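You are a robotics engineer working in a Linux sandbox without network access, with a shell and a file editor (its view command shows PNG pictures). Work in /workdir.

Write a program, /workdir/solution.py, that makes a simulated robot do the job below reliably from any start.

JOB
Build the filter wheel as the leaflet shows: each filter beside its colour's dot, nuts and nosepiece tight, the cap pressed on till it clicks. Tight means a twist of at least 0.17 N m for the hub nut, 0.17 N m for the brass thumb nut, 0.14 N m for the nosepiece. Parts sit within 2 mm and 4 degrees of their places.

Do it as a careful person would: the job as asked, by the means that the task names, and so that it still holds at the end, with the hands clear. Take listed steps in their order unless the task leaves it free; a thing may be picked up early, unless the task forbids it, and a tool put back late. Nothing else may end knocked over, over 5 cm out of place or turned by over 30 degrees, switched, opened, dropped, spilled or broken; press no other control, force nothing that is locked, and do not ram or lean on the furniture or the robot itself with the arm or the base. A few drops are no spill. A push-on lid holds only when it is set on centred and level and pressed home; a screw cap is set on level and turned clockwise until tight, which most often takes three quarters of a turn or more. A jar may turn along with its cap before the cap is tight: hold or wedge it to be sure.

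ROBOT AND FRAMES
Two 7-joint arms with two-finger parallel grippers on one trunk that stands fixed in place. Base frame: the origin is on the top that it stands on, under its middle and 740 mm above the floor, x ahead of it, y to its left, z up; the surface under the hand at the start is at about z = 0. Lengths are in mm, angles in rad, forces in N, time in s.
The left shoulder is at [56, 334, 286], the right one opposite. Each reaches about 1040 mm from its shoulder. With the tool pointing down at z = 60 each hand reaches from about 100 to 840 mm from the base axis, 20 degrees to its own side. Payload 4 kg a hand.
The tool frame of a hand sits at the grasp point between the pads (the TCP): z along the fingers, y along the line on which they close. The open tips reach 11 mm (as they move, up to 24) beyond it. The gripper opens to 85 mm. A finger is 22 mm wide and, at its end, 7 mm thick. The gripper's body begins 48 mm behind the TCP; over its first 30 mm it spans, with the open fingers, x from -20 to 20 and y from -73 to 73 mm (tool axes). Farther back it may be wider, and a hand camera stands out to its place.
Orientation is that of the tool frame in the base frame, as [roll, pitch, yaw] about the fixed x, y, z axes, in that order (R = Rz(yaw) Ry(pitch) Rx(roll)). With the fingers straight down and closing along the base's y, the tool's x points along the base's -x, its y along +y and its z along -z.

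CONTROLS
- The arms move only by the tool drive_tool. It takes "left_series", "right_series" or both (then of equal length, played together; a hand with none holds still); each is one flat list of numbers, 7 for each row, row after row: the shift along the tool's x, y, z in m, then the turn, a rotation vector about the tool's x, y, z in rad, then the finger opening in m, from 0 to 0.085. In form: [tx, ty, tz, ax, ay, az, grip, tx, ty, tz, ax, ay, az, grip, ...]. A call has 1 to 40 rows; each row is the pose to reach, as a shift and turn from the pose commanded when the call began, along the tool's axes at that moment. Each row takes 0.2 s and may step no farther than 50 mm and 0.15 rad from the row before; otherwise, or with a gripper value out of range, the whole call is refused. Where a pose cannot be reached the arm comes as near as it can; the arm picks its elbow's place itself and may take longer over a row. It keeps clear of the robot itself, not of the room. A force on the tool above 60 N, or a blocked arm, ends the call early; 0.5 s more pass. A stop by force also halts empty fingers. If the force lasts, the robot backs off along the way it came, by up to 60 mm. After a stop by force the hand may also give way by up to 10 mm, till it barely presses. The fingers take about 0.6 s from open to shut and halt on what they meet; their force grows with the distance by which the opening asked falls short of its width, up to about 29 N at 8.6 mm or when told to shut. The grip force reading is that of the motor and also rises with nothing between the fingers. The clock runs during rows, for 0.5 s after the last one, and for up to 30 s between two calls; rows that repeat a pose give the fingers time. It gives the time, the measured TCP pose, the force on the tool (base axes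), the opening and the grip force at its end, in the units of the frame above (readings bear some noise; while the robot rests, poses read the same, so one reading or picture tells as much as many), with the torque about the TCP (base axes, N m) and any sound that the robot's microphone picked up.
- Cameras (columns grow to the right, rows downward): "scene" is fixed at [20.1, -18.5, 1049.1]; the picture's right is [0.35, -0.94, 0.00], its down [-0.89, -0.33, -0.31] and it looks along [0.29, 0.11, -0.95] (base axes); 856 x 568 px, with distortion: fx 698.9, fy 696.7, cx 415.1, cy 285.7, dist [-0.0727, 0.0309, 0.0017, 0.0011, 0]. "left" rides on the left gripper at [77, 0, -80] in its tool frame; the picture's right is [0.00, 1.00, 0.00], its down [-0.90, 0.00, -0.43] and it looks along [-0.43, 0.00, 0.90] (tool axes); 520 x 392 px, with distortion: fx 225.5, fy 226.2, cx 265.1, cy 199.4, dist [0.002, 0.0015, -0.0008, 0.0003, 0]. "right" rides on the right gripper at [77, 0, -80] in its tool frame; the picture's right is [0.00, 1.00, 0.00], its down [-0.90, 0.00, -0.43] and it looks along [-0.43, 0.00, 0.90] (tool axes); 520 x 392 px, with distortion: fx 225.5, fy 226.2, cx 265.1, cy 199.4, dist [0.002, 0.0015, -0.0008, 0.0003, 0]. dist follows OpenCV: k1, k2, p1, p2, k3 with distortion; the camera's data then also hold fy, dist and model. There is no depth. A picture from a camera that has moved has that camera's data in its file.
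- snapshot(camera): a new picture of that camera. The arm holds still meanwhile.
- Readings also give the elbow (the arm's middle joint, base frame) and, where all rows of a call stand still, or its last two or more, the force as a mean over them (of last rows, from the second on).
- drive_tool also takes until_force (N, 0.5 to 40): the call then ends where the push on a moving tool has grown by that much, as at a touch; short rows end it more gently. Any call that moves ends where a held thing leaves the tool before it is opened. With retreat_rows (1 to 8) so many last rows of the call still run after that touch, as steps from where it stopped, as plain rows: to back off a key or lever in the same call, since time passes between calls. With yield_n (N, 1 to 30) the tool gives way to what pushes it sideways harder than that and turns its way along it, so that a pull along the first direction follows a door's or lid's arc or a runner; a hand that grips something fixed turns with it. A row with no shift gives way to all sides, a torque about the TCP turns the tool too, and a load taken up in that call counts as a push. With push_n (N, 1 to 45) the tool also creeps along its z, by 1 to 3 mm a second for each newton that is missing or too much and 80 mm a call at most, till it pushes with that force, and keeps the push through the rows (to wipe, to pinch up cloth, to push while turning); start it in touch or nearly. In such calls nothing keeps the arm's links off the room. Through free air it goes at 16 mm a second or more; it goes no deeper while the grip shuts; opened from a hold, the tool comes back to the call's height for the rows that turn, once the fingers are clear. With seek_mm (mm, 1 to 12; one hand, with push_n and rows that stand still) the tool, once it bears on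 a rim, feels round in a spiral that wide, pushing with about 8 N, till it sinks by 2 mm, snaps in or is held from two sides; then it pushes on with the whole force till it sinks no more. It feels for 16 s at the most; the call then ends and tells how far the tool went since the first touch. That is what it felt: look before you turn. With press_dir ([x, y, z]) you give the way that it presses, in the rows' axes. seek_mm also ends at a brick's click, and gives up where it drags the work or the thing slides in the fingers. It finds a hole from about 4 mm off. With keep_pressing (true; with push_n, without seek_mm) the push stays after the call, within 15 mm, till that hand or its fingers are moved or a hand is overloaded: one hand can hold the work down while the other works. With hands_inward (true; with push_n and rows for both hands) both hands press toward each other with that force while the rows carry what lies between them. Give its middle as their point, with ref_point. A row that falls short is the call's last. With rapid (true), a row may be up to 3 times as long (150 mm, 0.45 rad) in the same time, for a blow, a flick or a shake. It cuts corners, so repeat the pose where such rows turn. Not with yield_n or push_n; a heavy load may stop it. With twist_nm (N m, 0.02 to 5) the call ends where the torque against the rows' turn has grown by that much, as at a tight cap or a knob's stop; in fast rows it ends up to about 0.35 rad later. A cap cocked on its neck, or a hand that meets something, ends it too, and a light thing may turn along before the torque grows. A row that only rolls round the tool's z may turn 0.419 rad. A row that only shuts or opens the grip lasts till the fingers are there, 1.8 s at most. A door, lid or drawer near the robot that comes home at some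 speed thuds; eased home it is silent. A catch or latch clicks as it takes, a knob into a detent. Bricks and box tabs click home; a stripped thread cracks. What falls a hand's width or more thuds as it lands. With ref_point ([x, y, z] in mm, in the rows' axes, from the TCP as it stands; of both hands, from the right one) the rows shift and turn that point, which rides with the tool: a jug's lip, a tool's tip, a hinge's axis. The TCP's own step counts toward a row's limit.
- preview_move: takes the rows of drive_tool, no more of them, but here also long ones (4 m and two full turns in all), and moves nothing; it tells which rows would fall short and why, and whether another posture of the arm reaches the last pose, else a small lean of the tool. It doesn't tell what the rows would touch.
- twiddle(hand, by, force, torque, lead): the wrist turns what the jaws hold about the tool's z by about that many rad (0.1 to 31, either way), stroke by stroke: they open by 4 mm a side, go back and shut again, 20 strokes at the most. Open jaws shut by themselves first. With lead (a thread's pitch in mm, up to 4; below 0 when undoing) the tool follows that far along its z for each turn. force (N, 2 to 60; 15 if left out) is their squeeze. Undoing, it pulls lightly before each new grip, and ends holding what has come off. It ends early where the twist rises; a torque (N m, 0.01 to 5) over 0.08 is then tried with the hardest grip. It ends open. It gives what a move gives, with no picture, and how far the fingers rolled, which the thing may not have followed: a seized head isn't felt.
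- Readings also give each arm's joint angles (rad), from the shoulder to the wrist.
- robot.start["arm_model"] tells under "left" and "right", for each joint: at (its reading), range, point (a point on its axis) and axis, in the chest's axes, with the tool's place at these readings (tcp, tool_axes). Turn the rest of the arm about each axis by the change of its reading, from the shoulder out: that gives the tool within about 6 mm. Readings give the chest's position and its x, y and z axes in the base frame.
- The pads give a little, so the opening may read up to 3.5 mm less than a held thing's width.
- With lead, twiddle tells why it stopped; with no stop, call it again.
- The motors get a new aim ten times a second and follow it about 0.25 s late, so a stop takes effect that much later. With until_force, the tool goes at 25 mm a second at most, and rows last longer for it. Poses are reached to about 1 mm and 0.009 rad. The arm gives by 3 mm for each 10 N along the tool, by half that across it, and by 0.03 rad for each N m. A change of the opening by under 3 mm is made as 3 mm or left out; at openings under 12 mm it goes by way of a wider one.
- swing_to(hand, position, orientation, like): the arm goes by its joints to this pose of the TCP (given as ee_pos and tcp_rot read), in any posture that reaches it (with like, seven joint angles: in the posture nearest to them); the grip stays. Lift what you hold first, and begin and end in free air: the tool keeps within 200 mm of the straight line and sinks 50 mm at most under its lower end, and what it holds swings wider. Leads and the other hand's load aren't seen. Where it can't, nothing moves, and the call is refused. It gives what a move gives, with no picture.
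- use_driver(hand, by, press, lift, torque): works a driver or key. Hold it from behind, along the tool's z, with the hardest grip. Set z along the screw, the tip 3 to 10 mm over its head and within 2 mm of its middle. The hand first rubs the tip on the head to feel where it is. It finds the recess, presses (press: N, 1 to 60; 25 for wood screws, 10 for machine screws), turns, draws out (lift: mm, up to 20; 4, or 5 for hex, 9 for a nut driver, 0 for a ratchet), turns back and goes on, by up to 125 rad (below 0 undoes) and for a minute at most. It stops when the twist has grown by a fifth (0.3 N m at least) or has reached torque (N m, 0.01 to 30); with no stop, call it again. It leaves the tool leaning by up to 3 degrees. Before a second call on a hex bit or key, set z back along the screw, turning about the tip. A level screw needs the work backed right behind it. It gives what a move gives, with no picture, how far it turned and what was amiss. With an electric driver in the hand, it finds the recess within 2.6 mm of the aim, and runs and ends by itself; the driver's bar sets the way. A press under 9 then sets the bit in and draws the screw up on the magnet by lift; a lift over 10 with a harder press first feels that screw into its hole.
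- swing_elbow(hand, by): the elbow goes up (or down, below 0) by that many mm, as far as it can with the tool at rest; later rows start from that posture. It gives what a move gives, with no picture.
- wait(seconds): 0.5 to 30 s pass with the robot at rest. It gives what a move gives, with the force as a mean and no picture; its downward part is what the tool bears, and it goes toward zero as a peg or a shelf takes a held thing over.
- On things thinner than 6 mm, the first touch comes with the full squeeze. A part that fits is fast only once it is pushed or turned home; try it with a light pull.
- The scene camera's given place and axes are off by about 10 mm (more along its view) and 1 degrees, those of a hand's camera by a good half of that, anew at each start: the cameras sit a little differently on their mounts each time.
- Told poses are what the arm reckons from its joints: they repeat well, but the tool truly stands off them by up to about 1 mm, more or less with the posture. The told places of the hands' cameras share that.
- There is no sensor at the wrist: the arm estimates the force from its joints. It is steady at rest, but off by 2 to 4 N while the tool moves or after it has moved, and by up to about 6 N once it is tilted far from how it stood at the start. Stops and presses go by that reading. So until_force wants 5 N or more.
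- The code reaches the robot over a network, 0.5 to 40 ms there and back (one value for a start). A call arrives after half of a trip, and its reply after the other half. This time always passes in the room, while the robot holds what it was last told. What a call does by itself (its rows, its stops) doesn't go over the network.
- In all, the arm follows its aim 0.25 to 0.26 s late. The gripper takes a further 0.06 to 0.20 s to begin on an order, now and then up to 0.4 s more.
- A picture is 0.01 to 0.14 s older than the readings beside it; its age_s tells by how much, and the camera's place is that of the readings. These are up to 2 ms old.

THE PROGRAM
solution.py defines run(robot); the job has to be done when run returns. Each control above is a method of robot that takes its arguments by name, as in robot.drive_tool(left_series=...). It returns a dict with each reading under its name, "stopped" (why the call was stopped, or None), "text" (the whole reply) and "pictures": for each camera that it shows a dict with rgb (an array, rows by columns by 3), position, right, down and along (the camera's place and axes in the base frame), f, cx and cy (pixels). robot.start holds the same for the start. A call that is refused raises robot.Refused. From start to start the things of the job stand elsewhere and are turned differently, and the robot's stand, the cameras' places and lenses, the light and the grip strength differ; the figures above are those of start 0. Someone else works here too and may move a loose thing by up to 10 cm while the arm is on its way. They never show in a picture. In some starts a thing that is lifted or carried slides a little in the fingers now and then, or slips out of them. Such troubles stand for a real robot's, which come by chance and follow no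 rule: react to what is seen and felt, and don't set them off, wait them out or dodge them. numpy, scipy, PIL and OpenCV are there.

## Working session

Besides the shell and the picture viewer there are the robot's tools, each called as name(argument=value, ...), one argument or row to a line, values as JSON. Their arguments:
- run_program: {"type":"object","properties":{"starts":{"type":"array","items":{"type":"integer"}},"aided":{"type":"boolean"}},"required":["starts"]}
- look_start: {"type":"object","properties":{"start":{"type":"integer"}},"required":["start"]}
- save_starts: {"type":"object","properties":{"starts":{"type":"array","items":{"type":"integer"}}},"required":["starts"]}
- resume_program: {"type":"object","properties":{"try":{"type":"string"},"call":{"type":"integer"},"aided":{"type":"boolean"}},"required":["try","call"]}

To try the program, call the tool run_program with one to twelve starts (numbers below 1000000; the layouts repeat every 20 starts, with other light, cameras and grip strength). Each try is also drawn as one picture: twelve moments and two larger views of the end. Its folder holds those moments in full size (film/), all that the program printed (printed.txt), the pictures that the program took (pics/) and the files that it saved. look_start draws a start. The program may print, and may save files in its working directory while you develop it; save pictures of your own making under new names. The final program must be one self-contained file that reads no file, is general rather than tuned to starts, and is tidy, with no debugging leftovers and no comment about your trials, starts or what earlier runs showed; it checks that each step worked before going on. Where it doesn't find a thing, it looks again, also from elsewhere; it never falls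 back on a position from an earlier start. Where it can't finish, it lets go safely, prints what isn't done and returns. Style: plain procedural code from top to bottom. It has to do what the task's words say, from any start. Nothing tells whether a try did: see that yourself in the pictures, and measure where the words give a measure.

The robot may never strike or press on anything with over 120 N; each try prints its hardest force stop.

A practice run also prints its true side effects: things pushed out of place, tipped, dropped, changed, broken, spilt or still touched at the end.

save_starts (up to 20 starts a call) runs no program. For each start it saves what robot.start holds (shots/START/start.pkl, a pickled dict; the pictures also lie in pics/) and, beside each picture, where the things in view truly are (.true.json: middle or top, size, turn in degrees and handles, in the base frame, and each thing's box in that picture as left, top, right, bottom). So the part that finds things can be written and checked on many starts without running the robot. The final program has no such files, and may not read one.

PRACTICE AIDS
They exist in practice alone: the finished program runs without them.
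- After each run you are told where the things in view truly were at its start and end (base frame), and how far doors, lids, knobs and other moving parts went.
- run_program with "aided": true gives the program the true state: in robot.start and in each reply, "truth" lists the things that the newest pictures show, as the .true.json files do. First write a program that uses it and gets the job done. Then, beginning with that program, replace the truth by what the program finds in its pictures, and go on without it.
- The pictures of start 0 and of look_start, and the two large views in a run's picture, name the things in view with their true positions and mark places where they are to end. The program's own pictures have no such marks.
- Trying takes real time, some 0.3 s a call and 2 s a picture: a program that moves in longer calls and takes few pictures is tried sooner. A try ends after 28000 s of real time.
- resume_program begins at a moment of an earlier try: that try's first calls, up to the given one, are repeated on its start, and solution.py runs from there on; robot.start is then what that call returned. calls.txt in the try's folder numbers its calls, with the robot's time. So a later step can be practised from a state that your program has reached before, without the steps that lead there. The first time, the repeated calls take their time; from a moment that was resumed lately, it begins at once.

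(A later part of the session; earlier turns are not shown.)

run_program(
  starts=[21,23,24,27,28,29,30,32],
  aided=true,
)

```text
start 21: the program ran to its end; ended at 507 s after 347 calls; force stops 0; side effects: none; picture: runs/015_start21/film.png
truly, at the start (base frame, mm): drive base middle [402.0, -40.0, 31.0], turned -76.0 degrees; filter carousel middle [443.0, 160.0, 9.0], turned 90.0 degrees; red filter middle [259.0, 152.0, 8.0], turned -121.0 degrees; orange filter middle [317.0, 111.0, 8.0], turned -12.0 degrees; yellow filter middle [293.0, 257.0, 8.0], turned 158.0 degrees; green filter middle [226.0, -69.0, 8.0], turned -137.0 degrees; blue filter middle [145.0, 115.0, 8.0], turned 26.0 degrees; purple filter middle [348.0, 245.0, 8.0], turned 128.0 degrees; black keeper plate middle [190.0, -223.0, 7.0], turned 165.0 degrees; red wheel cover middle [446.0, -249.0, 24.0], turned -91.0 degrees; hub nut middle [215.0, -408.0, 6.0], turned 58.0 degrees; brass thumb nut middle [290.0, -360.0, 6.0], turned -101.0 degrees; brass thumb nut middle [343.0, -385.0, 6.0], turned -82.0 degrees; nosepiece middle [394.0, 310.0, 20.0], turned 77.0 degrees; yellow dust cap middle [359.0, -503.0, 7.0], turned -143.0 degrees; filter wheel leaflet middle [650.0, -37.0, 133.0], turned -88.0 degrees
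truly, at the end (base frame, mm): drive base middle [402.0, -40.0, 31.0], turned -76.0 degrees; red filter middle [364.0, -50.0, 29.0], turned -122.0 degrees; black keeper plate middle [403.0, -40.0, 45.0], turned -75.0 degrees; red wheel cover middle [402.0, -40.0, 42.0], turned -76.0 degrees; hub nut middle [215.0, -408.0, 6.0], turned 58.0 degrees; brass thumb nut middle [385.0, 30.0, 58.0], turned -63.0 degrees; brass thumb nut middle [420.0, -110.0, 58.0], turned 37.0 degrees; nosepiece middle [364.0, -50.0, 69.0], turned 61.0 degrees; yellow dust cap middle [364.0, -49.0, 87.0], turned -144.0 degrees
 hand [ 0.2   0.23 -0.   -0.    0.    0.  ] 0.74 22.0
[294]  ref1 base [402.17 -39.7    0.     0.     0.   -75.88] 0.9
[296]    in hand [ 0.21  0.22  0.   -0.    0.   -0.  ] 0.73 21.2
[296]    z base [402.42 -39.69  -0.48] 0.0
[296]  ref2 base [402.39 -39.69  -0.24   0.     0.   -75.76] 0.95
[297]    lined up 1 [  0.24   0.26  14.7    0.03  -0.13 105.2 ]
   #298 drive_tool t=445.3 stopped in row 10 (left hand): force
[298]  down 0 [  0.01  -0.     5.8    0.14  -0.16 105.09] [-0.9, 0.9, 1.2]
[303]  placed thumb nut [-0.19  0.15  5.36  0.    0.   -0.  ] 0.89
[303] state kept
[303] ===== nosepiece left 0.85 lean 0.0 twist 0.07 spot None
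[305]  look1 [393.22 310.11   0.     0.     0.     0.  ] 0.68
[307]    z nosepiece [393.23 310.2   -0.03] 0.0
[307]  look2 [393.24 310.21  -0.01   0.     0.     0.  ] 0.71
[310]  shut nosepiece 31.0 39.7 [-0.25  0.   48.51] [ 0.09 -0.06  0.  ] 0.81
[313]    in hand [-0.    0.01  0.    0.   -0.    0.  ] 0.88 31.0
[313]  ref1 base [402.6  -39.3    0.     0.     0.   -75.82] 0.92
[313]  ref1 cover [402.78 -38.84  17.85   0.     0.   -75.56] 0.95
[315]    in hand [ 0.01  0.02  0.    0.   -0.    0.  ] 0.89 31.0
[315]    z cover [402.62 -38.83  17.96] 17.85
[315]  ref2 cover [402.61 -38.83  17.91   0.     0.   -75.49] 0.94
[317]    lined up 2 [ 0.17 -0.19  4.08 -0.18 -0.06 59.67]
   #318 drive_tool t=468.2 stopped in row 7 (left hand): force
[318]  down 0 [ 0.09 -0.08 -0.32  0.23 -0.17 59.68] [-0.5, 0.2, -0.1]
[323]  placed nosepiece [ 0.12 -0.07 -0.48  0.    0.   -0.  ] 0.76
[323] state kept
[323] ===== cap right 5.93 lean 0.0 twist 1.29 spot None
[326]  look1 [ 359.05 -502.73    0.      0.      0.      0.  ] 0.93
[328]    z cap [ 358.91 -502.8    -1.23] 0.0
[328]  look2 [ 359.06 -502.63   -0.6     0.      0.      0.  ] 0.93
[331]  shut cap 37.4 40.2 [-0.36  0.   25.7 ] [ 0.14 -0.31  0.  ] 0.76
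[334]    in hand [ 0.07  0.25  0.    0.    0.   -0.  ] 0.61 37.4
[334]  ref1 base [401.76 -39.57   0.     0.     0.   -75.65] 0.87
[334]  ref1 nosepiece [363.32 -49.03  49.41   0.     0.   -75.32] 0.69
[336]    in hand [-0.11  0.36  0.   -0.    0.    0.  ] 0.51 37.4
[336]    z nosepiece [363.16 -49.3   46.51] 49.41
[336]  ref2 nosepiece [363.3  -49.15  48.81   0.     0.   -75.32] 0.68
[340]    lined up 3 [ 0.26  0.75 13.6  -0.16  0.16 74.69]
   #341 drive_tool t=499.8 stopped in row 13 (right hand): force
[341]  down 0 [-0.66  0.79  1.6  -0.16  0.16 74.69] [1.3, -0.1, 2.7]
[346]  placed cap [-0.87  0.48  1.02  0.    0.    0.  ] 0.9
cpu 41.7

start 23: the program ran to its end; ended at 545 s after 370 calls; force stops 0; side effects: none; picture: runs/015_start23/film.png
truly, at the start (base frame, mm): drive base middle [358.0, 30.0, 31.0], turned -91.0 degrees; filter carousel middle [426.0, 301.0, 9.0], turned 168.0 degrees; red filter middle [93.0, 225.0, 8.0], turned -58.0 degrees; orange filter middle [280.0, 170.0, 8.0], turned 168.0 degrees; yellow filter middle [322.0, 260.0, 8.0], turned 49.0 degrees; green filter middle [206.0, 76.0, 8.0], turned 116.0 degrees; blue filter middle [254.0, 329.0, 8.0], turned 43.0 degrees; purple filter middle [193.0, 146.0, 8.0], turned -164.0 degrees; black keeper plate middle [162.0, -97.0, 7.0], turned -131.0 degrees; red wheel cover middle [407.0, -153.0, 24.0], turned -88.0 degrees; hub nut middle [349.0, -315.0, 6.0], turned -64.0 degrees; brass thumb nut middle [298.0, -192.0, 6.0], turned -24.0 degrees; brass thumb nut middle [222.0, -349.0, 6.0], turned -49.0 degrees; nosepiece middle [286.0, 384.0, 20.0], turned -10.0 degrees; yellow dust cap middle [416.0, -287.0, 7.0], turned 60.0 degrees; filter wheel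 leaflet middle [609.0, 50.0, 133.0], turned -90.0 degrees
truly, at the end (base frame, mm): drive base middle [358.0, 30.0, 31.0], turned -91.0 degrees; red filter middle [317.0, 31.0, 29.0], turned -29.0 degrees; black keeper plate middle [358.0, 30.0, 45.0], turned -91.0 degrees; red wheel cover middle [357.0, 30.0, 42.0], turned -91.0 degrees; hub nut middle [349.0, -315.0, 6.0], turned -64.0 degrees; brass thumb nut middle [356.0, -42.0, 58.0], turned 35.0 degrees; brass thumb nut middle [359.0, 102.0, 58.0], turned 40.0 degrees; nosepiece middle [317.0, 30.0, 69.0], turned -41.0 degrees; yellow dust cap middle [317.0, 30.0, 87.0], turned 103.0 degrees
-0.17   0.11 179.99] [-0.8, 0.0, 0.5]
[317]  placed thumb nut [-0.27  0.14  5.85  0.    0.   -0.  ] 0.84
[317] state kept
[317] ===== nosepiece left 4.65 lean 0.1 twist 0.04 spot [190.  20.]
[320]  look1 [287.31 384.31   0.     0.     0.     0.  ] 0.56
[322]    z nosepiece [287.12 384.44  -0.2 ] 0.0
[322]  look2 [287.19 384.48  -0.1    0.     0.     0.  ] 0.65
[325]  shut nosepiece 31.6 27.7 [ 4.93  0.   49.05] [-0.11 -0.28  0.01] 0.87
   #328 drive_tool t=491.7 stopped in row 9 (left hand): force
[328]  set down [191.2   20.46  -0.1    0.08  -0.1  -74.61] False
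[330] ===== nosepiece left 0.81 lean 0.0 twist 0.14 spot None
[332]  look1 [191.    21.07   0.     0.     0.   -74.61] 0.64
[334]    z nosepiece [191.16  20.93  -0.75] 0.0
[334]  look2 [191.25  20.77  -0.37   0.     0.   -74.61] 0.67
[337]  shut nosepiece 31.6 27.3 [-0.06  0.   48.68] [-0.13 -0.16  0.  ] 0.77
[340]    in hand [ 0.01  0.01  0.   -0.   -0.    0.  ] 0.85 31.6
[340]  ref1 base [357.92  29.17   0.     0.     0.   -91.16] 0.83
[340]  ref1 cover [358.15  29.84  18.13   0.     0.   -91.55] 0.96
[342]    in hand [ 0.01  0.01 -0.    0.    0.   -0.  ] 0.87 31.6
[342]    z cover [358.23  29.92  18.21] 18.13
[342]  ref2 cover [358.23  29.92  18.17   0.     0.   -91.44] 0.95
[343]    lined up 1 [-0.25 -0.07  4.55 -0.11 -0.03 59.93]
   #344 drive_tool t=509.7 stopped in row 8 (left hand): force
[344]  down 0 [-0.44 -0.58 -0.45 -0.11 -0.03 59.93] [0.7, -0.4, 0.3]
[349]  placed nosepiece [-0.4  -0.68 -0.72  0.    0.    0.  ] 0.81
[349] state kept
[349] ===== cap right 1.57 lean 0.0 twist 0.13 spot None
[352]  look1 [ 416.94 -288.53    0.      0.      0.      0.  ] 0.93
[354]    z cap [ 416.9  -288.55   -0.41] 0.0
[354]  look2 [ 416.96 -288.53   -0.2     0.      0.      0.  ] 0.85
[357]  shut cap 38.0 27.4 [ 0.51  0.   25.6 ] [-0.69  0.02  0.  ] 0.47
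[360]    in hand [ 0.42  0.    0.   -0.   -0.   -0.  ] 0.62 38.0
[360]  ref1 base [357.68  29.77   0.     0.     0.   -90.8 ] 0.91
[360]  ref1 nosepiece [317.71  31.12  49.67   0.     0.   -91.08] 0.75
[362]    in hand [ 0.31  0.06  0.    0.    0.   -0.  ] 0.57 38.0
[362]    z nosepiece [317.66  31.03  48.42] 49.67
[362]  ref2 nosepiece [317.68  31.07  49.07   0.     0.   -91.08] 0.8
[363]    lined up 1 [  0.26   0.16  14.12   0.05  -0.17 134.17]
   #364 drive_tool t=537.1 stopped in row 13 (right hand): force
[364]  down 0 [  0.37   0.29   2.02  -0.03   0.11 134.29] [-2.6, 0.1, 3.4]
[369]  placed cap [ 1.01 -0.32  1.59  0.    0.    0.  ] 0.89
cpu 40.9

start 24: the program ran to its end; ended at 465 s after 324 calls; force stops 0; side effects: none; picture: runs/015_start24/film.png
truly, at the start (base frame, mm): drive base middle [274.0, -99.0, 31.0], turned -46.0 degrees; filter carousel middle [502.0, 328.0, 9.0], turned -85.0 degrees; red filter middle [267.0, 138.0, 8.0], turned -17.0 degrees; orange filter middle [346.0, 41.0, 8.0], turned -175.0 degrees; yellow filter middle [321.0, 322.0, 8.0], turned -122.0 degrees; green filter middle [389.0, 148.0, 8.0], turned -73.0 degrees; blue filter middle [91.0, 224.0, 8.0], turned 57.0 degrees; purple filter middle [349.0, 247.0, 8.0], turned 41.0 degrees; black keeper plate middle [186.0, -345.0, 7.0], turned -3.0 degrees; red wheel cover middle [466.0, -187.0, 24.0], turned -86.0 degrees; hub nut middle [230.0, -247.0, 6.0], turned -94.0 degrees; brass thumb nut middle [347.0, -241.0, 6.0], turned 43.0 degrees; brass thumb nut middle [338.0, -289.0, 6.0], turned -76.0 degrees; nosepiece middle [381.0, 383.0, 20.0], turned -66.0 degrees; yellow dust cap middle [641.0, -319.0, 7.0], turned 177.0 degrees;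 filter wheel leaflet middle [659.0, 0.0, 133.0], turned -90.0 degrees
truly, at the end (base frame, mm): drive base middle [274.0, -99.0, 31.0], turned -46.0 degrees; red filter middle [245.0, -127.0, 30.0], turned -48.0 degrees; black keeper plate middle [274.0, -98.0, 45.0], turned -46.0 degrees; red wheel cover middle [274.0, -98.0, 42.0], turned -46.0 degrees; hub nut middle [230.0, -247.0, 6.0], turned -94.0 degrees; brass thumb nut middle [324.0, -150.0, 58.0], turned -49.0 degrees; brass thumb nut middle [224.0, -47.0, 58.0], turned 44.0 degrees; nosepiece middle [246.0, -126.0, 69.0], turned 176.0 degrees; yellow dust cap middle [246.0, -126.0, 87.0], turned -78.0 degrees
] 0.7 22.1
[266]  ref1 base [273.63 -99.07   0.     0.     0.   -45.94] 0.82
[268]    in hand [ 0.56  0.29  0.   -0.    0.   -0.  ] 0.73 22.1
[268]    z base [273.64 -99.06  -0.18] 0.0
[268]  ref2 base [273.64 -99.06  -0.09   0.     0.   -45.87] 0.89
[269]    lined up 1 [ -0.11   0.14  14.49   0.11   0.03 164.76]
   #270 drive_tool t=394.1 stopped in row 8 (right hand): force
[270]  down 0 [ -0.68  -0.07   5.59   0.22   0.06 164.76] [-0.1, -0.1, 2.3]
[275]  placed thumb nut [-0.39  0.09  5.47  0.    0.   -0.  ] 0.85
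[275] state kept
[275] ===== nosepiece left 0.95 lean 0.0 twist 0.11 spot None
[279]  look1 [380.49 383.2    0.     0.     0.     0.  ] 0.68
[281]    z nosepiece [380.44 383.13   0.09] 0.0
[281]  look2 [380.43 383.13   0.05   0.     0.     0.  ] 0.72
[284]  shut nosepiece 31.3 22.2 [ 0.02  0.   48.66] [-0.2   0.24 -0.  ] 0.81
[288]    in hand [-0.04  0.01  0.   -0.    0.   -0.  ] 0.79 31.3
[288]  ref1 base [273.49 -98.57   0.     0.     0.   -45.69] 0.89
[288]  ref1 cover [273.81 -98.32  18.11   0.     0.   -45.42] 0.87
[290]    in hand [ 0.   -0.02  0.    0.    0.    0.  ] 0.91 31.3
[290]    z cover [273.8  -98.3   17.84] 18.11
[290]  ref2 cover [273.77 -98.31  17.97   0.     0.   -45.39] 0.91
[292]    lined up 2 [ -0.07  -0.3    4.97   0.17   0.04 -75.33]
   #293 drive_tool t=423.6 stopped in row 8 (left hand): force
[293]  down 0 [  0.22   0.25  -0.23   0.07  -0.04 -75.45] [-1.2, 1.6, 1.6]
[298]  placed nosepiece [ 0.04  0.34 -0.55  0.    0.    0.  ] 0.93
[298] state kept
[298] ===== cap right 5.82 lean 0.0 twist -1.07 spot None
[302]  look1 [ 641.09 -319.1     0.      0.      0.      0.  ] 0.93
[304]    z cap [ 640.98 -319.12   -0.35] 0.0
[304]  look2 [ 641.02 -319.17   -0.18    0.      0.      0.  ] 0.89
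[307]  shut cap 38.0 21.5 [ 0.16  0.   25.58] [ 0.14  0.31 -0.  ] 0.61
[311]    in hand [ 0.51 -0.04  0.   -0.    0.    0.  ] 0.61 38.0
[311]  ref1 base [273.34 -98.68   0.     0.     0.   -45.62] 0.92
[311]  ref1 nosepiece [ 245.39 -126.49   49.47    0.      0.    -45.32] 0.73
[313]    in hand [ 0.52 -0.03  0.   -0.   -0.    0.  ] 0.55 38.0
[313]    z nosepiece [ 245.41 -126.48   49.91] 49.47
[313]  ref2 nosepiece [ 245.4  -126.47   49.69    0.      0.    -45.32] 0.74
[317]    lined up 3 [  0.41  -0.6   12.53  -0.21   0.36 149.6 ]
   #318 drive_tool t=458.6 stopped in row 11 (right hand): force
[318]  down 0 [  0.06   0.45   1.43  -0.21   0.36 149.6 ] [-1.0, -0.6, 2.9]
[323]  placed cap [-0.25  0.64  0.45  0.    0.    0.  ] 0.93
cpu 38.5

start 27: the program ran to its end; ended at 542 s after 377 calls; force stops 0; side effects: none; picture: runs/015_start27/film.png
truly, at the start (base frame, mm): drive base middle [414.0, -10.0, 31.0], turned -94.0 degrees; filter carousel middle [462.0, 191.0, 9.0], turned -69.0 degrees; red filter middle [237.0, 83.0, 8.0], turned 126.0 degrees; orange filter middle [304.0, 92.0, 8.0], turned -106.0 degrees; yellow filter middle [366.0, 307.0, 8.0], turned -113.0 degrees; green filter middle [320.0, 150.0, 8.0], turned -71.0 degrees; blue filter middle [194.0, 277.0, 8.0], turned 159.0 degrees; purple filter middle [174.0, 160.0, 8.0], turned 137.0 degrees; black keeper plate middle [83.0, -148.0, 7.0], turned 76.0 degrees; red wheel cover middle [480.0, -239.0, 24.0], turned -91.0 degrees; hub nut middle [325.0, -317.0, 6.0], turned 101.0 degrees; brass thumb nut middle [346.0, -222.0, 6.0], turned -76.0 degrees; brass thumb nut middle [302.0, -399.0, 6.0], turned 69.0 degrees; nosepiece middle [537.0, 377.0, 20.0],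 turned -138.0 degrees; yellow dust cap middle [409.0, -366.0, 7.0], turned 21.0 degrees; filter wheel leaflet middle [659.0, 0.0, 133.0], turned -90.0 degrees
truly, at the end (base frame, mm): drive base middle [415.0, -10.0, 31.0], turned -95.0 degrees; red filter middle [375.0, -6.0, 29.0], turned 107.0 degrees; black keeper plate middle [415.0, -10.0, 45.0], turned -95.0 degrees; red wheel cover middle [415.0, -9.0, 42.0], turned -95.0 degrees; hub nut middle [325.0, -317.0, 6.0], turned 101.0 degrees; brass thumb nut middle [409.0, -81.0, 58.0], turned -20.0 degrees; brass thumb nut middle [421.0, 62.0, 58.0], turned 167.0 degrees; nosepiece middle [375.0, -6.0, 69.0], turned 143.0 degrees; yellow dust cap middle [376.0, -6.0, 87.0], turned 71.0 degrees
nosepiece 30.8 25.9 [-0.12  0.   49.02] [ 0.31  0.14 -0.  ] 0.9
[325]    in hand [-0.01  0.    0.   -0.    0.   -0.  ] 0.88 30.8
[325]  ref1 base [414.79 -10.29   0.     0.     0.   -95.07] 0.74
[325]  ref1 cover [415.3   -9.98  17.89   0.     0.   -94.98] 0.92
[327]    in hand [ 0.01 -0.02  0.   -0.   -0.    0.  ] 0.88 30.8
[327]    z cover [415.31 -10.01  17.47] 17.89
[327]  ref2 cover [415.31 -10.02  17.68   0.     0.   -95.06] 0.92
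[331]    lined up 3 [ 0.5   0.83  5.7   0.05 -0.03 14.96]
   #332 drive_tool t=482.0 stopped in row 8 (left hand): force
[332]  down 0 [ 0.43 -0.   -0.4  -0.06 -0.44 14.96] [0.4, 0.9, 1.1]
[337]  placed nosepiece [ 0.37  0.41 -0.77  0.    0.   -0.  ] 0.73
[337] state kept
[337] ===== cap right 1.54 lean 0.0 twist -0.17 spot None
[340]  look1 [ 409.03 -366.58    0.      0.      0.      0.  ] 0.93
[342]    z cap [ 408.96 -366.58   -1.  ] 0.0
[342]  look2 [ 409.1  -366.63   -0.5     0.      0.      0.  ] 0.86
[345]  shut cap 38.1 25.1 [ 0.51  0.   26.1 ] [-0.23 -0.12 -0.  ] 0.58
   #347 drive_tool t=503.3 heard: thud | stopped in row 11 (right hand): the held thing left the tool; the commanded pose is now the measured one
[347]  AMISS
   #349 drive_tool t=507.3 stopped in row 10 (right hand): force
[349]  set down [ 395.23 -160.51   -2.      0.18   -0.05   34.61] True
[353] found cap [ 412.02 -214.      0.      0.      0.      0.  ] 0.93
[353] ===== cap right 1.56 lean 0.0 twist -0.07 spot None
[355]  look1 [ 411.83 -214.46    0.      0.      0.      0.  ] 0.93
[357]    z cap [ 411.81 -214.51   -0.7 ] 0.0
[357]  look2 [ 411.91 -214.49   -0.35    0.      0.      0.  ] 0.88
[360]  shut cap 38.1 25.7 [-0.27  0.   25.85] [ 0.33 -0.15 -0.  ] 0.56
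[363]    in hand [ 0.31  0.3   0.   -0.   -0.   -0.  ] 0.55 38.1
[363]  ref1 base [414.99 -10.29   0.     0.     0.   -94.59] 0.92
[363]  ref1 nosepiece [376.21  -6.86  49.18   0.     0.   -94.59] 0.77
[365]    in hand [ 0.18  0.42  0.    0.    0.   -0.  ] 0.51 38.1
[365]    z nosepiece [376.2   -6.9   48.82] 49.18
[365]  ref2 nosepiece [376.2   -6.87  49.     0.     0.   -94.59] 0.79
[369]    lined up 3 [ -0.35  -0.49  13.55   0.05   0.07 119.46]
   #370 drive_tool t=531.6 stopped in row 7 (right hand): force
[370]  down 0 [ -0.84   0.4    9.05   0.07   0.02 119.46] [-0.5, 1.1, -0.1]
   #371 drive_tool t=533.9 stopped in row 9 (right hand): force
[371]  down 1 [ -0.79  -0.3    2.15   0.07   0.02 119.46] [-1.0, 0.2, 0.7]
[376]  placed cap [-0.56 -0.43  0.68  0.    0.    0.  ] 0.87
cpu 38.9

start 28: the program ran to its end; ended at 563 s after 384 calls; force stops 0; side effects: none; picture: runs/015_start28/film.png
truly, at the start (base frame, mm): drive base middle [370.0, 55.0, 31.0], turned -159.0 degrees; filter carousel middle [413.0, 272.0, 9.0], turned -17.0 degrees; red filter middle [97.0, 244.0, 8.0], turned 44.0 degrees; orange filter middle [183.0, 145.0, 8.0], turned -30.0 degrees; yellow filter middle [252.0, 356.0, 8.0], turned 98.0 degrees; green filter middle [181.0, 196.0, 8.0], turned -101.0 degrees; blue filter middle [144.0, 321.0, 8.0], turned 93.0 degrees; purple filter middle [240.0, 270.0, 8.0], turned -3.0 degrees; black keeper plate middle [169.0, -13.0, 7.0], turned 59.0 degrees; red wheel cover middle [415.0, -148.0, 24.0], turned 105.0 degrees; hub nut middle [267.0, -149.0, 6.0], turned -69.0 degrees; brass thumb nut middle [195.0, -200.0, 6.0], turned -110.0 degrees; brass thumb nut middle [225.0, -307.0, 6.0], turned -114.0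 degrees; nosepiece middle [309.0, 467.0, 20.0], turned -123.0 degrees; yellow dust cap middle [367.0, -320.0, 7.0], turned -176.0 degrees; filter wheel leaflet middle [609.0, 50.0, 133.0], turned -90.0 degrees
truly, at the end (base frame, mm): drive base middle [370.0, 55.0, 31.0], turned -159.0 degrees; red filter middle [355.0, 93.0, 29.0], turned 111.0 degrees; black keeper plate middle [370.0, 55.0, 45.0], turned -159.0 degrees; red wheel cover middle [370.0, 56.0, 42.0], turned -159.0 degrees; hub nut middle [267.0, -149.0, 6.0], turned -69.0 degrees; brass thumb nut middle [303.0, 29.0, 58.0], turned -89.0 degrees; brass thumb nut middle [437.0, 81.0, 58.0], turned -20.0 degrees; nosepiece middle [356.0, 93.0, 69.0], turned 138.0 degrees; yellow dust cap middle [356.0, 93.0, 87.0], turned -125.0 degrees
[ 0.07  0.31  0.   -0.    0.    0.  ] 0.53 21.4
[334]  ref1 base [ 369.67   55.37    0.      0.      0.   -158.9 ] 0.8
[336]    in hand [ 0.03  0.42  0.   -0.    0.    0.  ] 0.55 21.4
[336]    z base [369.69  55.32  -0.14] 0.0
[336]  ref2 base [ 369.69   55.32   -0.07    0.      0.   -159.02] 0.88
[337]    lined up 1 [  -0.08    0.3    14.26    0.03   -0.11 -105.12]
   #338 drive_tool t=501.8 stopped in row 10 (left hand): force
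[338]  down 0 [  -0.63   -0.03    5.66    0.03   -0.11 -105.07] [0.1, 0.4, 1.9]
[344]  placed thumb nut [-0.8  -0.22  5.46  0.    0.   -0.  ] 0.86
[344] state kept
[344] ===== nosepiece left 0.54 lean 0.0 twist 0.04 spot None
[346]  look1 [309.54 466.79   0.     0.     0.     0.  ] 0.57
[348]    z nosepiece [309.45 466.91  -0.01] 0.0
[348]  look2 [309.45 466.91  -0.01   0.     0.     0.  ] 0.66
[351]  shut nosepiece 31.7 29.6 [ 0.15  0.   48.31] [-0.28  0.05 -0.  ] 0.88
[354]    in hand [-0.03  0.04  0.    0.   -0.   -0.  ] 0.84 31.7
[354]  ref1 base [ 370.18   55.05    0.      0.      0.   -159.04] 0.91
[354]  ref1 cover [ 370.42   55.86   17.71    0.      0.   -158.84] 0.95
[356]    in hand [ 0.    0.03 -0.    0.   -0.    0.  ] 0.84 31.7
[356]    z cover [370.41  55.92  17.81] 17.71
[356]  ref2 cover [ 370.41   55.93   17.76    0.      0.   -158.8 ] 0.95
[357]    lined up 1 [-0.22 -0.19  4.54 -0.01 -0.21 59.5 ]
   #358 drive_tool t=526.5 stopped in row 8 (left hand): force
[358]  down 0 [ 0.23  0.43  0.04 -0.11 -0.26 59.5 ] [0.4, 0.8, 1.3]
[363]  placed nosepiece [-0.27  0.1  -0.1   0.    0.   -0.  ] 0.77
[363] state kept
[363] ===== cap right 1.47 lean 0.0 twist -0.05 spot None
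[366]  look1 [ 367.24 -320.37    0.      0.      0.      0.  ] 0.93
[368]    z cap [ 367.1  -320.34   -1.41] 0.0
[368]  look2 [ 367.39 -320.33   -0.6     0.      0.      0.  ] 0.88
[371]  shut cap 38.0 29.7 [ 0.46  0.   26.4 ] [-0.12 -0.11  0.  ] 0.51
[374]    in hand [0.53 0.28 0.   0.   0.   0.  ] 0.58 38.0
[374]  ref1 base [ 370.15   55.01    0.      0.      0.   -158.94] 0.87
[374]  ref1 nosepiece [ 356.16   92.78   49.26    0.      0.   -158.7 ] 0.74
[376]    in hand [0.46 0.02 0.   0.   0.   0.  ] 0.37 38.0
[376]    z nosepiece [356.13  92.61  47.81] 49.26
[376]  ref2 nosepiece [ 356.14   92.68   48.66    0.      0.   -158.7 ] 0.78
[377]    lined up 1 [  -0.32   -0.04   13.14   -0.18    0.12 -149.8 ]
[378]  down 0 [  -0.71   -0.68    1.64   -0.18    0.   -149.8 ] [0.0, -1.7, 8.4]
[383]  placed cap [-0.21 -0.64  1.2   0.    0.   -0.  ] 0.84
cpu 40.6

start 29: the program ran to its end; ended at 494 s after 336 calls; force stops 0; side effects: none; picture: runs/015_start29/film.png
truly, at the start (base frame, mm): drive base middle [270.0, -42.0, 31.0], turned -90.0 degrees; filter carousel middle [366.0, 198.0, 9.0], turned 73.0 degrees; red filter middle [52.0, 170.0, 8.0], turned 103.0 degrees; orange filter middle [155.0, 34.0, 8.0], turned 158.0 degrees; yellow filter middle [179.0, 177.0, 8.0], turned -103.0 degrees; green filter middle [174.0, 96.0, 8.0], turned 86.0 degrees; blue filter middle [228.0, 295.0, 8.0], turned 21.0 degrees; purple filter middle [318.0, 91.0, 8.0], turned 104.0 degrees; black keeper plate middle [104.0, -157.0, 7.0], turned -28.0 degrees; red wheel cover middle [372.0, -254.0, 24.0], turned -92.0 degrees; hub nut middle [206.0, -189.0, 6.0], turned 1.0 degrees; brass thumb nut middle [219.0, -253.0, 6.0], turned -125.0 degrees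; brass thumb nut middle [263.0, -251.0, 6.0], turned -162.0 degrees; nosepiece middle [248.0, 367.0, 20.0], turned 110.0 degrees; yellow dust cap middle [420.0, -446.0, 7.0], turned 6.0 degrees; filter wheel leaflet middle [559.0, 0.0, 133.0], turned -90.0 degrees
truly, at the end (base frame, mm): drive base middle [270.0, -42.0, 31.0], turned -90.0 degrees; red wheel cover middle [269.0, -41.0, 42.0], turned -90.0 degrees; hub nut middle [206.0, -189.0, 6.0], turned 1.0 degrees; brass thumb nut middle [269.0, -114.0, 58.0], turned 175.0 degrees; brass thumb nut middle [270.0, 30.0, 58.0], turned -177.0 degrees; nosepiece middle [229.0, -41.0, 69.0], turned -11.0 degrees; yellow dust cap middle [230.0, -41.0, 87.0], turned 20.0 degrees
 -0.   -0.   75.18] [-0.8, 0.1, -0.2]
[279]  placed thumb nut [0.28 0.03 6.18 0.   0.   0.  ] 0.81
[279] state kept
[279] ===== nosepiece left 5.44 lean 0.21 twist 0.07 spot [270. 120.]
[282]  look1 [247.14 366.93   0.     0.     0.     0.  ] 0.78
[284]    z nosepiece [247.71 367.17   1.12] 0.0
[284]  look2 [247.32 367.06   0.56   0.     0.     0.  ] 0.82
[287]  shut nosepiece 31.7 42.1 [ 9.44  0.   49.36] [ 0.13 -0.02 -0.03] 0.86
   #290 drive_tool t=430.7 stopped in row 9 (left hand): force
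[290]  set down [269.73 120.18   0.36   0.11   0.03 -74.91] False
[292] ===== nosepiece right 0.91 lean 0.0 twist 0.17 spot None
[296]  look1 [270.22 120.28   0.     0.     0.   -74.91] 0.79
[298]    z nosepiece [270.19 120.34   0.4 ] 0.0
[298]  look2 [270.18 120.27   0.2    0.     0.   -74.91] 0.85
[301]  shut nosepiece 31.4 41.7 [-0.39  0.   48.4 ] [-0.1  -0.16 -0.  ] 0.91
[304]    in hand [ 0.02 -0.07  0.   -0.    0.   -0.  ] 0.78 31.4
[304]  ref1 base [268.96 -40.45   0.     0.     0.   -90.12] 0.93
[304]  ref1 cover [268.79 -40.14  17.86   0.     0.   -90.52] 0.93
[306]    in hand [ 0.02 -0.05  0.    0.   -0.   -0.  ] 0.81 31.4
[306]    z cover [268.83 -40.14  18.12] 17.86
[306]  ref2 cover [268.83 -40.15  17.99   0.     0.   -90.6 ] 0.94
[308]    lined up 2 [  0.34   0.19   5.31  -0.14   0.21 -29.52]
   #309 drive_tool t=459.0 stopped in row 7 (right hand): force
[309]  down 0 [  0.39   0.41   0.11  -0.2    0.11 -29.52] [0.6, 0.1, 3.7]
[314]  placed nosepiece [0.45 0.13 0.49 0.   0.   0.  ] 0.82
[314] state kept
[314] ===== cap right 2.03 lean 0.0 twist 1.08 spot None
[317]  look1 [ 418.95 -446.52    0.      0.      0.      0.  ] 0.93
[319]    z cap [ 418.9  -446.5    -0.24] 0.0
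[319]  look2 [ 418.91 -446.47   -0.12    0.      0.      0.  ] 0.92
[322]  shut cap 37.8 41.7 [-0.48  0.   25.82] [ 0.01 -0.54  0.  ] 0.73
[325]    in hand [ 0.12 -0.07 -0.    0.    0.    0.  ] 0.6 37.8
[325]  ref1 base [268.8  -39.96   0.     0.     0.   -90.04] 0.9
[325]  ref1 nosepiece [228.75 -40.    49.49   0.     0.   -90.52] 0.67
[327]    in hand [ 0.13 -0.2   0.   -0.   -0.   -0.  ] 0.62 37.8
[327]    z nosepiece [228.8  -40.14  47.43] 49.49
[327]  ref2 nosepiece [228.77 -40.05  48.89   0.     0.   -90.52] 0.69
[329]    lined up 2 [ -0.25   0.08  13.69  -0.05  -0.21 104.5 ]
   #330 drive_tool t=486.7 stopped in row 11 (right hand): force
[330]  down 0 [  0.25   0.08   1.69  -0.05  -0.21 104.5 ] [0.5, 0.6, 4.0]
[335]  placed cap [-0.2  -0.04  1.58  0.    0.   -0.  ] 0.88
cpu 38.3

start 30: the program ran to its end; ended at 482 s after 332 calls; force stops 0; side effects: none; picture: runs/015_start30/film.png
truly, at the start (base frame, mm): drive base middle [273.0, -24.0, 31.0], turned -173.0 degrees; filter carousel middle [450.0, 178.0, 9.0], turned -98.0 degrees; red filter middle [131.0, 177.0, 8.0], turned 74.0 degrees; orange filter middle [397.0, 10.0, 8.0], turned -77.0 degrees; yellow filter middle [375.0, 311.0, 8.0], turned -77.0 degrees; green filter middle [290.0, 165.0, 8.0], turned 25.0 degrees; purple filter middle [352.0, 160.0, 8.0], turned 60.0 degrees; black keeper plate middle [246.0, -229.0, 7.0], turned 36.0 degrees; red wheel cover middle [454.0, -178.0, 24.0], turned -95.0 degrees; hub nut middle [268.0, -385.0, 6.0], turned 1.0 degrees; brass thumb nut middle [192.0, -382.0, 6.0], turned -43.0 degrees; brass thumb nut middle [318.0, -345.0, 6.0], turned -63.0 degrees; nosepiece middle [468.0, 390.0, 20.0], turned 15.0 degrees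; yellow dust cap middle [481.0, -330.0, 7.0], turned 66.0 degrees; filter wheel leaflet middle [659.0, 0.0, 133.0], turned -90.0 degrees
truly, at the end (base frame, mm): drive base middle [273.0, -23.0, 31.0], turned -173.0 degrees; red filter middle [267.0, 17.0, 29.0], turned 36.0 degrees; black keeper plate middle [272.0, -23.0, 45.0], turned -173.0 degrees; red wheel cover middle [273.0, -23.0, 42.0], turned -173.0 degrees; hub nut middle [268.0, -385.0, 6.0], turned 1.0 degrees; brass thumb nut middle [344.0, -15.0, 58.0], turned 10.0 degrees; brass thumb nut middle [201.0, -32.0, 58.0], turned -72.0 degrees; nosepiece middle [268.0, 17.0, 69.0], turned -83.0 degrees; yellow dust cap middle [268.0, 17.0, 87.0], turned 73.0 degrees
22.39    0.      0.      0.   -173.2 ] 0.81
[274]    in hand [-0.02  0.15  0.    0.    0.   -0.  ] 0.63 22.1
[274]    z base [272.74 -22.37  -0.35] 0.0
[274]  ref2 base [ 272.74  -22.39   -0.17    0.      0.   -173.32] 0.89
[277]    lined up 3 [  -0.13   -0.15   13.81    0.16    0.   -134.92]
   #278 drive_tool t=413.6 stopped in row 10 (right hand): force
[278]  down 0 [   0.1     0.03    5.61    0.16    0.   -134.92] [1.0, -0.4, 1.4]
[283]  placed thumb nut [ 0.35 -0.17  4.86  0.    0.   -0.  ] 0.77
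[283] state kept
[283] ===== nosepiece left 0.5 lean 0.0 twist 0.12 spot None
[286]  look1 [467.78 390.73   0.     0.     0.     0.  ] 0.77
[288]    z nosepiece [467.8  390.56  -0.24] 0.0
[288]  look2 [467.84 390.57  -0.12   0.     0.     0.  ] 0.76
[291]  shut nosepiece 31.7 42.4 [-0.75  0.   49.12] [-0.15  0.24 -0.  ] 0.69
[294]    in hand [ 0.09  0.14  0.   -0.   -0.    0.  ] 0.55 31.7
[294]  ref1 base [ 272.16  -22.09    0.      0.      0.   -173.04] 0.85
[294]  ref1 cover [ 272.9   -22.2    17.81    0.      0.   -173.35] 0.88
[296]    in hand [-0.01  0.02  0.    0.    0.   -0.  ] 0.8 31.7
[296]    z cover [272.99 -22.39  17.73] 17.81
[296]  ref2 cover [ 272.98  -22.39   17.77    0.      0.   -173.09] 0.89
[300]    lined up 3 [-0.49 -0.66  5.41  0.34 -0.15 75.12]
   #301 drive_tool t=442.7 stopped in row 7 (left hand): force
[301]  down 0 [-0.2   0.14 -0.39  0.   -0.24 75.  ] [0.5, 0.0, 2.1]
[306]  placed nosepiece [ 0.24 -0.73 -0.95  0.    0.    0.  ] 0.77
[306] state kept
[306] ===== cap right 2.59 lean 0.0 twist 1.03 spot None
[311]  look1 [ 481.37 -329.7     0.      0.      0.      0.  ] 0.93
[313]    z cap [ 481.31 -329.75   -1.26] 0.0
[313]  look2 [ 481.4  -329.56   -0.6     0.      0.      0.  ] 0.89
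[316]  shut cap 38.0 42.8 [ 0.14  0.   25.3 ] [ 0.11 -0.1   0.  ] 0.68
[319]    in hand [ 0.18  0.26  0.    0.   -0.   -0.  ] 0.52 38.0
[319]  ref1 base [ 272.52  -22.15    0.      0.      0.   -173.04] 0.9
[319]  ref1 nosepiece [ 267.85   17.97   49.27    0.      0.   -173.09] 0.68
[321]    in hand [-0.52 -0.02  0.   -0.    0.   -0.  ] 0.24 38.0
[321]    z nosepiece [267.88  17.9   47.32] 49.27
[321]  ref2 nosepiece [ 267.87   17.95   48.67    0.      0.   -173.09] 0.68
[325]    lined up 3 [  -0.73   -0.31   13.53    0.     -0.   -179.97]
   #326 drive_tool t=474.5 stopped in row 12 (right hand): force
[326]  down 0 [  -0.24   -0.47    2.13    0.     -0.   -179.97] [1.0, -1.1, 3.4]
[331]  placed cap [-0.04 -0.51  1.38  0.    0.   -0.  ] 0.91
cpu 38.0

start 32: the program ran to its end; ended at 531 s after 354 calls; force stops 0; side effects: none; picture: runs/015_start32/film.png
truly, at the start (base frame, mm): drive base middle [252.0, 10.0, 31.0], turned 64.0 degrees; filter carousel middle [460.0, 200.0, 9.0], turned -87.0 degrees; red filter middle [117.0, 133.0, 8.0], turned -9.0 degrees; orange filter middle [440.0, 59.0, 8.0], turned -28.0 degrees; yellow filter middle [469.0, 299.0, 8.0], turned 122.0 degrees; green filter middle [245.0, 180.0, 8.0], turned 71.0 degrees; blue filter middle [344.0, 327.0, 8.0], turned -85.0 degrees; purple filter middle [354.0, 147.0, 8.0], turned 68.0 degrees; black keeper plate middle [217.0, -201.0, 7.0], turned -142.0 degrees; red wheel cover middle [453.0, -211.0, 24.0], turned 87.0 degrees; hub nut middle [268.0, -348.0, 6.0], turned 13.0 degrees; brass thumb nut middle [381.0, -333.0, 6.0], turned -66.0 degrees; brass thumb nut middle [279.0, -409.0, 6.0], turned -101.0 degrees; nosepiece middle [386.0, 410.0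, 20.0], turned 7.0 degrees; yellow dust cap middle [363.0, -441.0, 7.0], turned -66.0 degrees; filter wheel leaflet middle [655.0, -18.0, 133.0], turned -90.0 degrees
truly, at the end (base frame, mm): drive base middle [253.0, 10.0, 31.0], turned 64.0 degrees; red filter middle [289.0, -8.0, 29.0], turned -20.0 degrees; black keeper plate middle [253.0, 10.0, 45.0], turned 64.0 degrees; red wheel cover middle [253.0, 9.0, 42.0], turned 64.0 degrees; hub nut middle [268.0, -348.0, 6.0], turned 13.0 degrees; brass thumb nut middle [284.0, 74.0, 58.0], turned -3.0 degrees; brass thumb nut middle [220.0, -55.0, 52.0], turned 26.0 degrees; nosepiece middle [289.0, -8.0, 69.0], turned -50.0 degrees; yellow dust cap middle [289.0, -8.0, 87.0], turned -48.0 degrees
] 0.37
[298]    in hand [ 0.21  0.14 -0.    0.    0.   -0.  ] 0.35 21.5
[298]  ref1 base [252.4    9.82   0.     0.     0.    63.85] 0.79
[300]    in hand [ 0.15 -0.01  0.    0.    0.   -0.  ] 0.4 21.5
[300]    z base [252.39   9.82  -0.56] 0.0
[300]  ref2 base [252.43   9.81  -0.28   0.     0.    63.74] 0.87
[303]    lined up 3 [  -0.2     0.21   14.18   -0.22   -0.19 -120.17]
[304]  down 0 [  -0.65    0.5     0.58   -0.28   -0.08 -120.17] [0.3, -1.0, 0.5]
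[309]  placed thumb nut [-0.39  0.46 -2.84  0.    0.    0.  ] 0.81
[309] state kept
[309] ===== nosepiece left 0.53 lean 0.0 twist 0.04 spot None
[312]  look1 [386.17 409.79   0.     0.     0.     0.  ] 0.63
[314]    z nosepiece [386.11 409.94  -0.1 ] 0.0
[314]  look2 [386.13 409.95  -0.05   0.     0.     0.  ] 0.65
[317]  shut nosepiece 31.1 19.8 [ 0.19  0.   48.25] [ 0.86 -0.11 -0.  ] 0.8
[320]    in hand [-0.05  0.    0.    0.    0.    0.  ] 0.78 31.1
[320]  ref1 base [252.31   9.75   0.     0.     0.    63.81] 0.9
[320]  ref1 cover [252.84   9.5   18.16   0.     0.    63.73] 0.89
[322]    in hand [ 0.01  0.01  0.   -0.    0.   -0.  ] 0.91 31.1
[322]    z cover [252.82   9.49  18.02] 18.16
[322]  ref2 cover [252.83   9.48  18.09   0.     0.    63.8 ] 0.88
[326]    lined up 3 [   0.2    -0.61    4.76   -0.02    0.11 -119.77]
   #327 drive_tool t=494.4 stopped in row 7 (left hand): force
[327]  down 0 [  -0.24   -0.45    0.76    0.09    0.14 -119.77] [-2.0, -0.1, 3.1]
[332]  placed nosepiece [ 0.06 -0.04 -1.18  0.    0.   -0.  ] 0.85
[332] state kept
[332] ===== cap right 1.88 lean 0.0 twist 0.86 spot None
[336]  look1 [ 362.97 -440.6     0.      0.      0.      0.  ] 0.93
[338]    z cap [ 362.97 -440.76   -0.7 ] 0.0
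[338]  look2 [ 363.06 -440.72   -0.35    0.      0.      0.  ] 0.92
[341]  shut cap 38.1 20.0 [ 0.34  0.   26.25] [ 0.13 -0.45  0.  ] 0.72
[344]    in hand [ 0.29 -0.01  0.   -0.    0.   -0.  ] 0.56 38.1
[344]  ref1 base [252.29   9.8    0.     0.     0.    63.88] 0.88
[344]  ref1 nosepiece [288.91  -8.14  49.59   0.     0.    63.87] 0.76
[346]    in hand [-0.05  0.33  0.   -0.    0.   -0.  ] 0.53 38.1
[346]    z nosepiece [288.83  -8.19  48.34] 49.59
[346]  ref2 nosepiece [288.87  -8.19  48.99   0.     0.    63.87] 0.76
[347]    lined up 1 [  0.09  -0.1   13.46  -0.16  -0.09 -45.19]
   #348 drive_tool t=523.5 stopped in row 12 (right hand): force
[348]  down 0 [  0.54  -0.11   2.06  -0.16  -0.09 -45.19] [-1.2, 1.8, 0.8]
[353]  placed cap [ 0.19  0.25  1.37  0.    0.   -0.  ] 0.9
cpu 40.0
```

```bash
cd /workdir && ls -l --time-style=full-iso runs/015_start*/printed.txt | cut -c35-; cat > dev/ev.py <<'EOF'
import sys,re,glob,os
for d in sorted(glob.glob(f'/workdir/runs/{sys.argv[1]}*')):
    f=d+'/debug.txt' if os.path.exists(d+'/debug.txt') else d+'/printed.txt'
    print('==',os.path.basename(d));cur='';started=False
    for l in open(f):
        l=l.rstrip().replace('; the commanded pose is now the measured one','')
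        if '=====' in l: cur=l[:60];started=True;continue
        v=[float(x) for x in re.findall(r'-?\d+\.?\d*',l.split(']',1)[-1])] if l.startswith('[') else []
        odd=any(k in l for k in ('AMISS','lost','REFUSED','reach','heard','down 1','down 2','down 3','Not done','Traceback','Error','blocked','left the tool','!!')) and 'heard: snap' not in l
        odd|=started and ' found ' in l
        if 'in hand' in l: odd|=max(abs(v[0]),abs(v[1]))>0.7 or abs(v[5])>0.5
        if 'placed' in l: odd|=(v[0]**2+v[1]**2)**.5>1.5 or v[6]<0.3
        if 'stopped' in l and ': force' not in l and 'twist at the wrist' not in l: odd=True
        if odd:
            if cur: print(cur);cur=''
            print('    ',l[:230])
EOF
python3 dev/ev.py 015; grep -B14 -A2 "^\[304\]" runs/015_start32/printed.txt | cut -c1-150; sed -n '304,307p' runs/015_start32/calls.txt | cut -c1-200
```

```text
6-12-29 18:01:37.386084411 +0000 runs/015_start21/printed.txt
6-12-29 18:01:52.006085110 +0000 runs/015_start23/printed.txt
6-12-29 18:01:04.946082860 +0000 runs/015_start24/printed.txt
6-12-29 18:01:48.290084933 +0000 runs/015_start27/printed.txt
6-12-29 18:02:14.170086170 +0000 runs/015_start28/printed.txt
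6-12-29 18:01:20.498083604 +0000 runs/015_start29/printed.txt
6-12-29 18:01:13.982083292 +0000 runs/015_start30/printed.txt
6-12-29 18:01:32.742084189 +0000 runs/015_start32/printed.txt
== 015_start21
[167] ===== green filter left 4.01 lean 0.0 twist 0.13 spot 
     [178]    in hand [ 1.28 -2.34  0.    0.   -0.    0.  ] 0.32 27.4
     [178]  AMISS
[182] ===== green filter left 4.13 lean 0.0 twist -0.0 spot 
     [201]  placed green filter [-0.94 -1.55 -0.06  0.    0.    0.  ] 0.88
[222] ===== cover right 0.88 lean 0.0 twist 0.03 spot None
     [225] found cover [ 383.42 -245.33    0.      0.      0.    -91.06] 0.73
[225] ===== cover right 0.89 lean 0.0 twist -0.03 spot None
     [227] found cover [ 366.77 -243.61    0.      0.      0.    -90.87] 0.8
== 015_start23
[63] ===== red filter right 7.77 lean 0.0 twist -1.77 spot N
        #65 drive_tool t=144.4 right hand out of reach, approached as far as the arm can: row 34 (row 34: the arm would meet the robot's body; short by 6.0 mm and 0.0 rad)
        #67 drive_tool t=146.4 right hand out of reach, approached as far as the arm can: row 1 (row 1: the arm would meet the robot's body; short by 3.0 mm and 0.0 rad)
        #69 drive_tool t=147.2 right hand out of reach, approached as far as the arm can: row 1 (row 1: the arm would meet the robot's body; short by 3.0 mm and 0.0 rad)
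[69] ===== red filter right 10.83 lean 0.0 twist 2.68 spot N
        #72 drive_tool t=155.1 right hand out of reach, approached as far as the arm can: row 4 (row 4: the arm would meet the robot's body; short by 3.0 mm and 0.105 rad)
        #74 drive_tool t=160.4 right hand out of reach, approached as far as the arm can: row 19 (row 19: the arm would meet the robot's body; short by 5.0 mm and 0.07 rad)
[213] ===== keeper left 1.3 lean 0.0 twist -0.16 spot None
     [237]  placed keeper [ 0.45  0.29 -0.43  0.    0.    0.04] 0.29
== 015_start24
[173] ===== green filter left 3.85 lean 0.0 twist -0.01 spot
     [193]  placed green filter [-1.3  -2.34 -1.23  0.    0.    0.  ] 0.89
== 015_start27
[39] ===== carousel left 2.49 lean 0.0 twist -0.08 spot None
        #48 drive_tool t=109.9 stopped in row 4 (left hand): the held thing left the tool
     [48]  AMISS
     [54] found carousel [462.82 189.83   0.     0.     0.   -69.12] 0.81
[94] ===== orange filter left 4.23 lean 0.0 twist -0.53 spot
        #104 drive_tool t=186.9 stopped in row 6 (left hand): the held thing left the tool
     [104]  AMISS
     [110] found orange filter [315.36  65.64   0.     0.     0.     0.  ] 0.92
[110] ===== orange filter left 4.2 lean 0.0 twist 0.29 spot 
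     [120]    in hand [-0.98  0.57  0.   -0.    0.    0.  ] 0.48 27.5
     [120]  AMISS
[337] ===== cap right 1.54 lean 0.0 twist -0.17 spot None
        #347 drive_tool t=503.3 heard: thud | stopped in row 11 (right hand): the held thing left the tool
     [347]  AMISS
     [353] found cap [ 412.02 -214.      0.      0.      0.      0.  ] 0.93
[353] ===== cap right 1.56 lean 0.0 twist -0.07 spot None
     [371]  down 1 [ -0.79  -0.3    2.15   0.07   0.02 119.46] [-1.0, 0.2, 0.7]
== 015_start28
[146] ===== purple filter right 6.11 lean 0.0 twist 0.03 spo
     [159]    in hand [ 1.05  2.1   0.   -0.   -0.    0.  ] 0.19 27.1
     [159]  AMISS
[240] ===== keeper left 2.34 lean 0.0 twist -1.11 spot None
     [262]  placed keeper [ 0.38  0.69 -0.58  0.    0.   -0.55] 0.29
[262] ===== cover right 1.24 lean 0.0 twist -0.74 spot None
        #272 drive_tool t=415.0 stopped in row 4 (right hand): the held thing left the tool
     [272]  AMISS
     [280] found cover [ 415.05 -148.8     0.      0.      0.    105.42] 0.81
== 015_start29
== 015_start30
[188] ===== keeper left 3.78 lean 0.0 twist -1.25 spot None
     [209]  placed keeper [ 0.38  0.27 -0.67  0.    0.    0.31] 0.25
== 015_start32
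[62] ===== red filter right 4.03 lean 0.0 twist -0.14 spot N
     [86]  placed red filter [-0.4  -1.71  0.21  0.    0.   -0.  ] 0.96
[173] ===== green filter right 4.5 lean 0.0 twist 0.08 spot 
     [194]  placed green filter [-0.4   2.03 -0.57  0.    0.    0.  ] 0.93
[260] ===== thumb nut right 6.36 lean 0.1 twist -0.18 spot [
        #269 drive_tool t=418.6 heard: thud | stopped in row 5 (right hand): the held thing left the tool
     [273] found thumb nut [ 267.57 -418.7     0.      0.      0.      0.  ] 0.78
[273] ===== thumb nut right 6.27 lean 0.1 twist 0.11 spot [ 
        #282 drive_tool t=434.3 stopped in row 14 (right hand): the held thing left the tool
     [286] found thumb nut [ 273.88 -211.95    0.      0.      0.      0.  ] 0.8
   #282 drive_tool t=434.3 stopped in row 14 (right hand): the held thing left the tool; the commanded pose is now the measured one
[282]  set down [ 252.4  -174.6    77.51   -0.35    0.51   64.39] True
[286] found thumb nut [ 273.88 -211.95    0.      0.      0.      0.  ] 0.8
[286] ===== thumb nut left 3.22 lean 0.0 twist 0.15 spot None
[289]  look1 [ 273.43 -213.68    0.      0.      0.      0.  ] 0.69
[291]    z thumb nut [ 273.18 -213.56   -2.22] 0.0
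[291]  look2 [ 273.37 -213.7    -0.6     0.      0.      0.  ] 0.63
[294]  shut thumb nut 21.5 20.2 [-0.53  0.   26.7 ] [1.14 0.09 0.  ] 0.37
[298]    in hand [ 0.21  0.14 -0.    0.    0.   -0.  ] 0.35 21.5
[298]  ref1 base [252.4    9.82   0.     0.     0.    63.85] 0.79
[300]    in hand [ 0.15 -0.01  0.    0.    0.   -0.  ] 0.4 21.5
[300]    z base [252.39   9.82  -0.56] 0.0
[300]  ref2 base [252.43   9.81  -0.28   0.     0.    63.74] 0.87
[303]    lined up 3 [  -0.2     0.21   14.18   -0.22   -0.19 -120.17]
[304]  down 0 [  -0.65    0.5     0.58   -0.28   -0.08 -120.17] [0.3, -1.0, 0.5]
[309]  placed thumb nut [-0.39  0.46 -2.84  0.    0.    0.  ] 0.81
[309] state kept
304 466.9 s drive_tool
305 468.0 s drive_tool
306 469.3 s drive_tool
307 469.4 s snapshot
```

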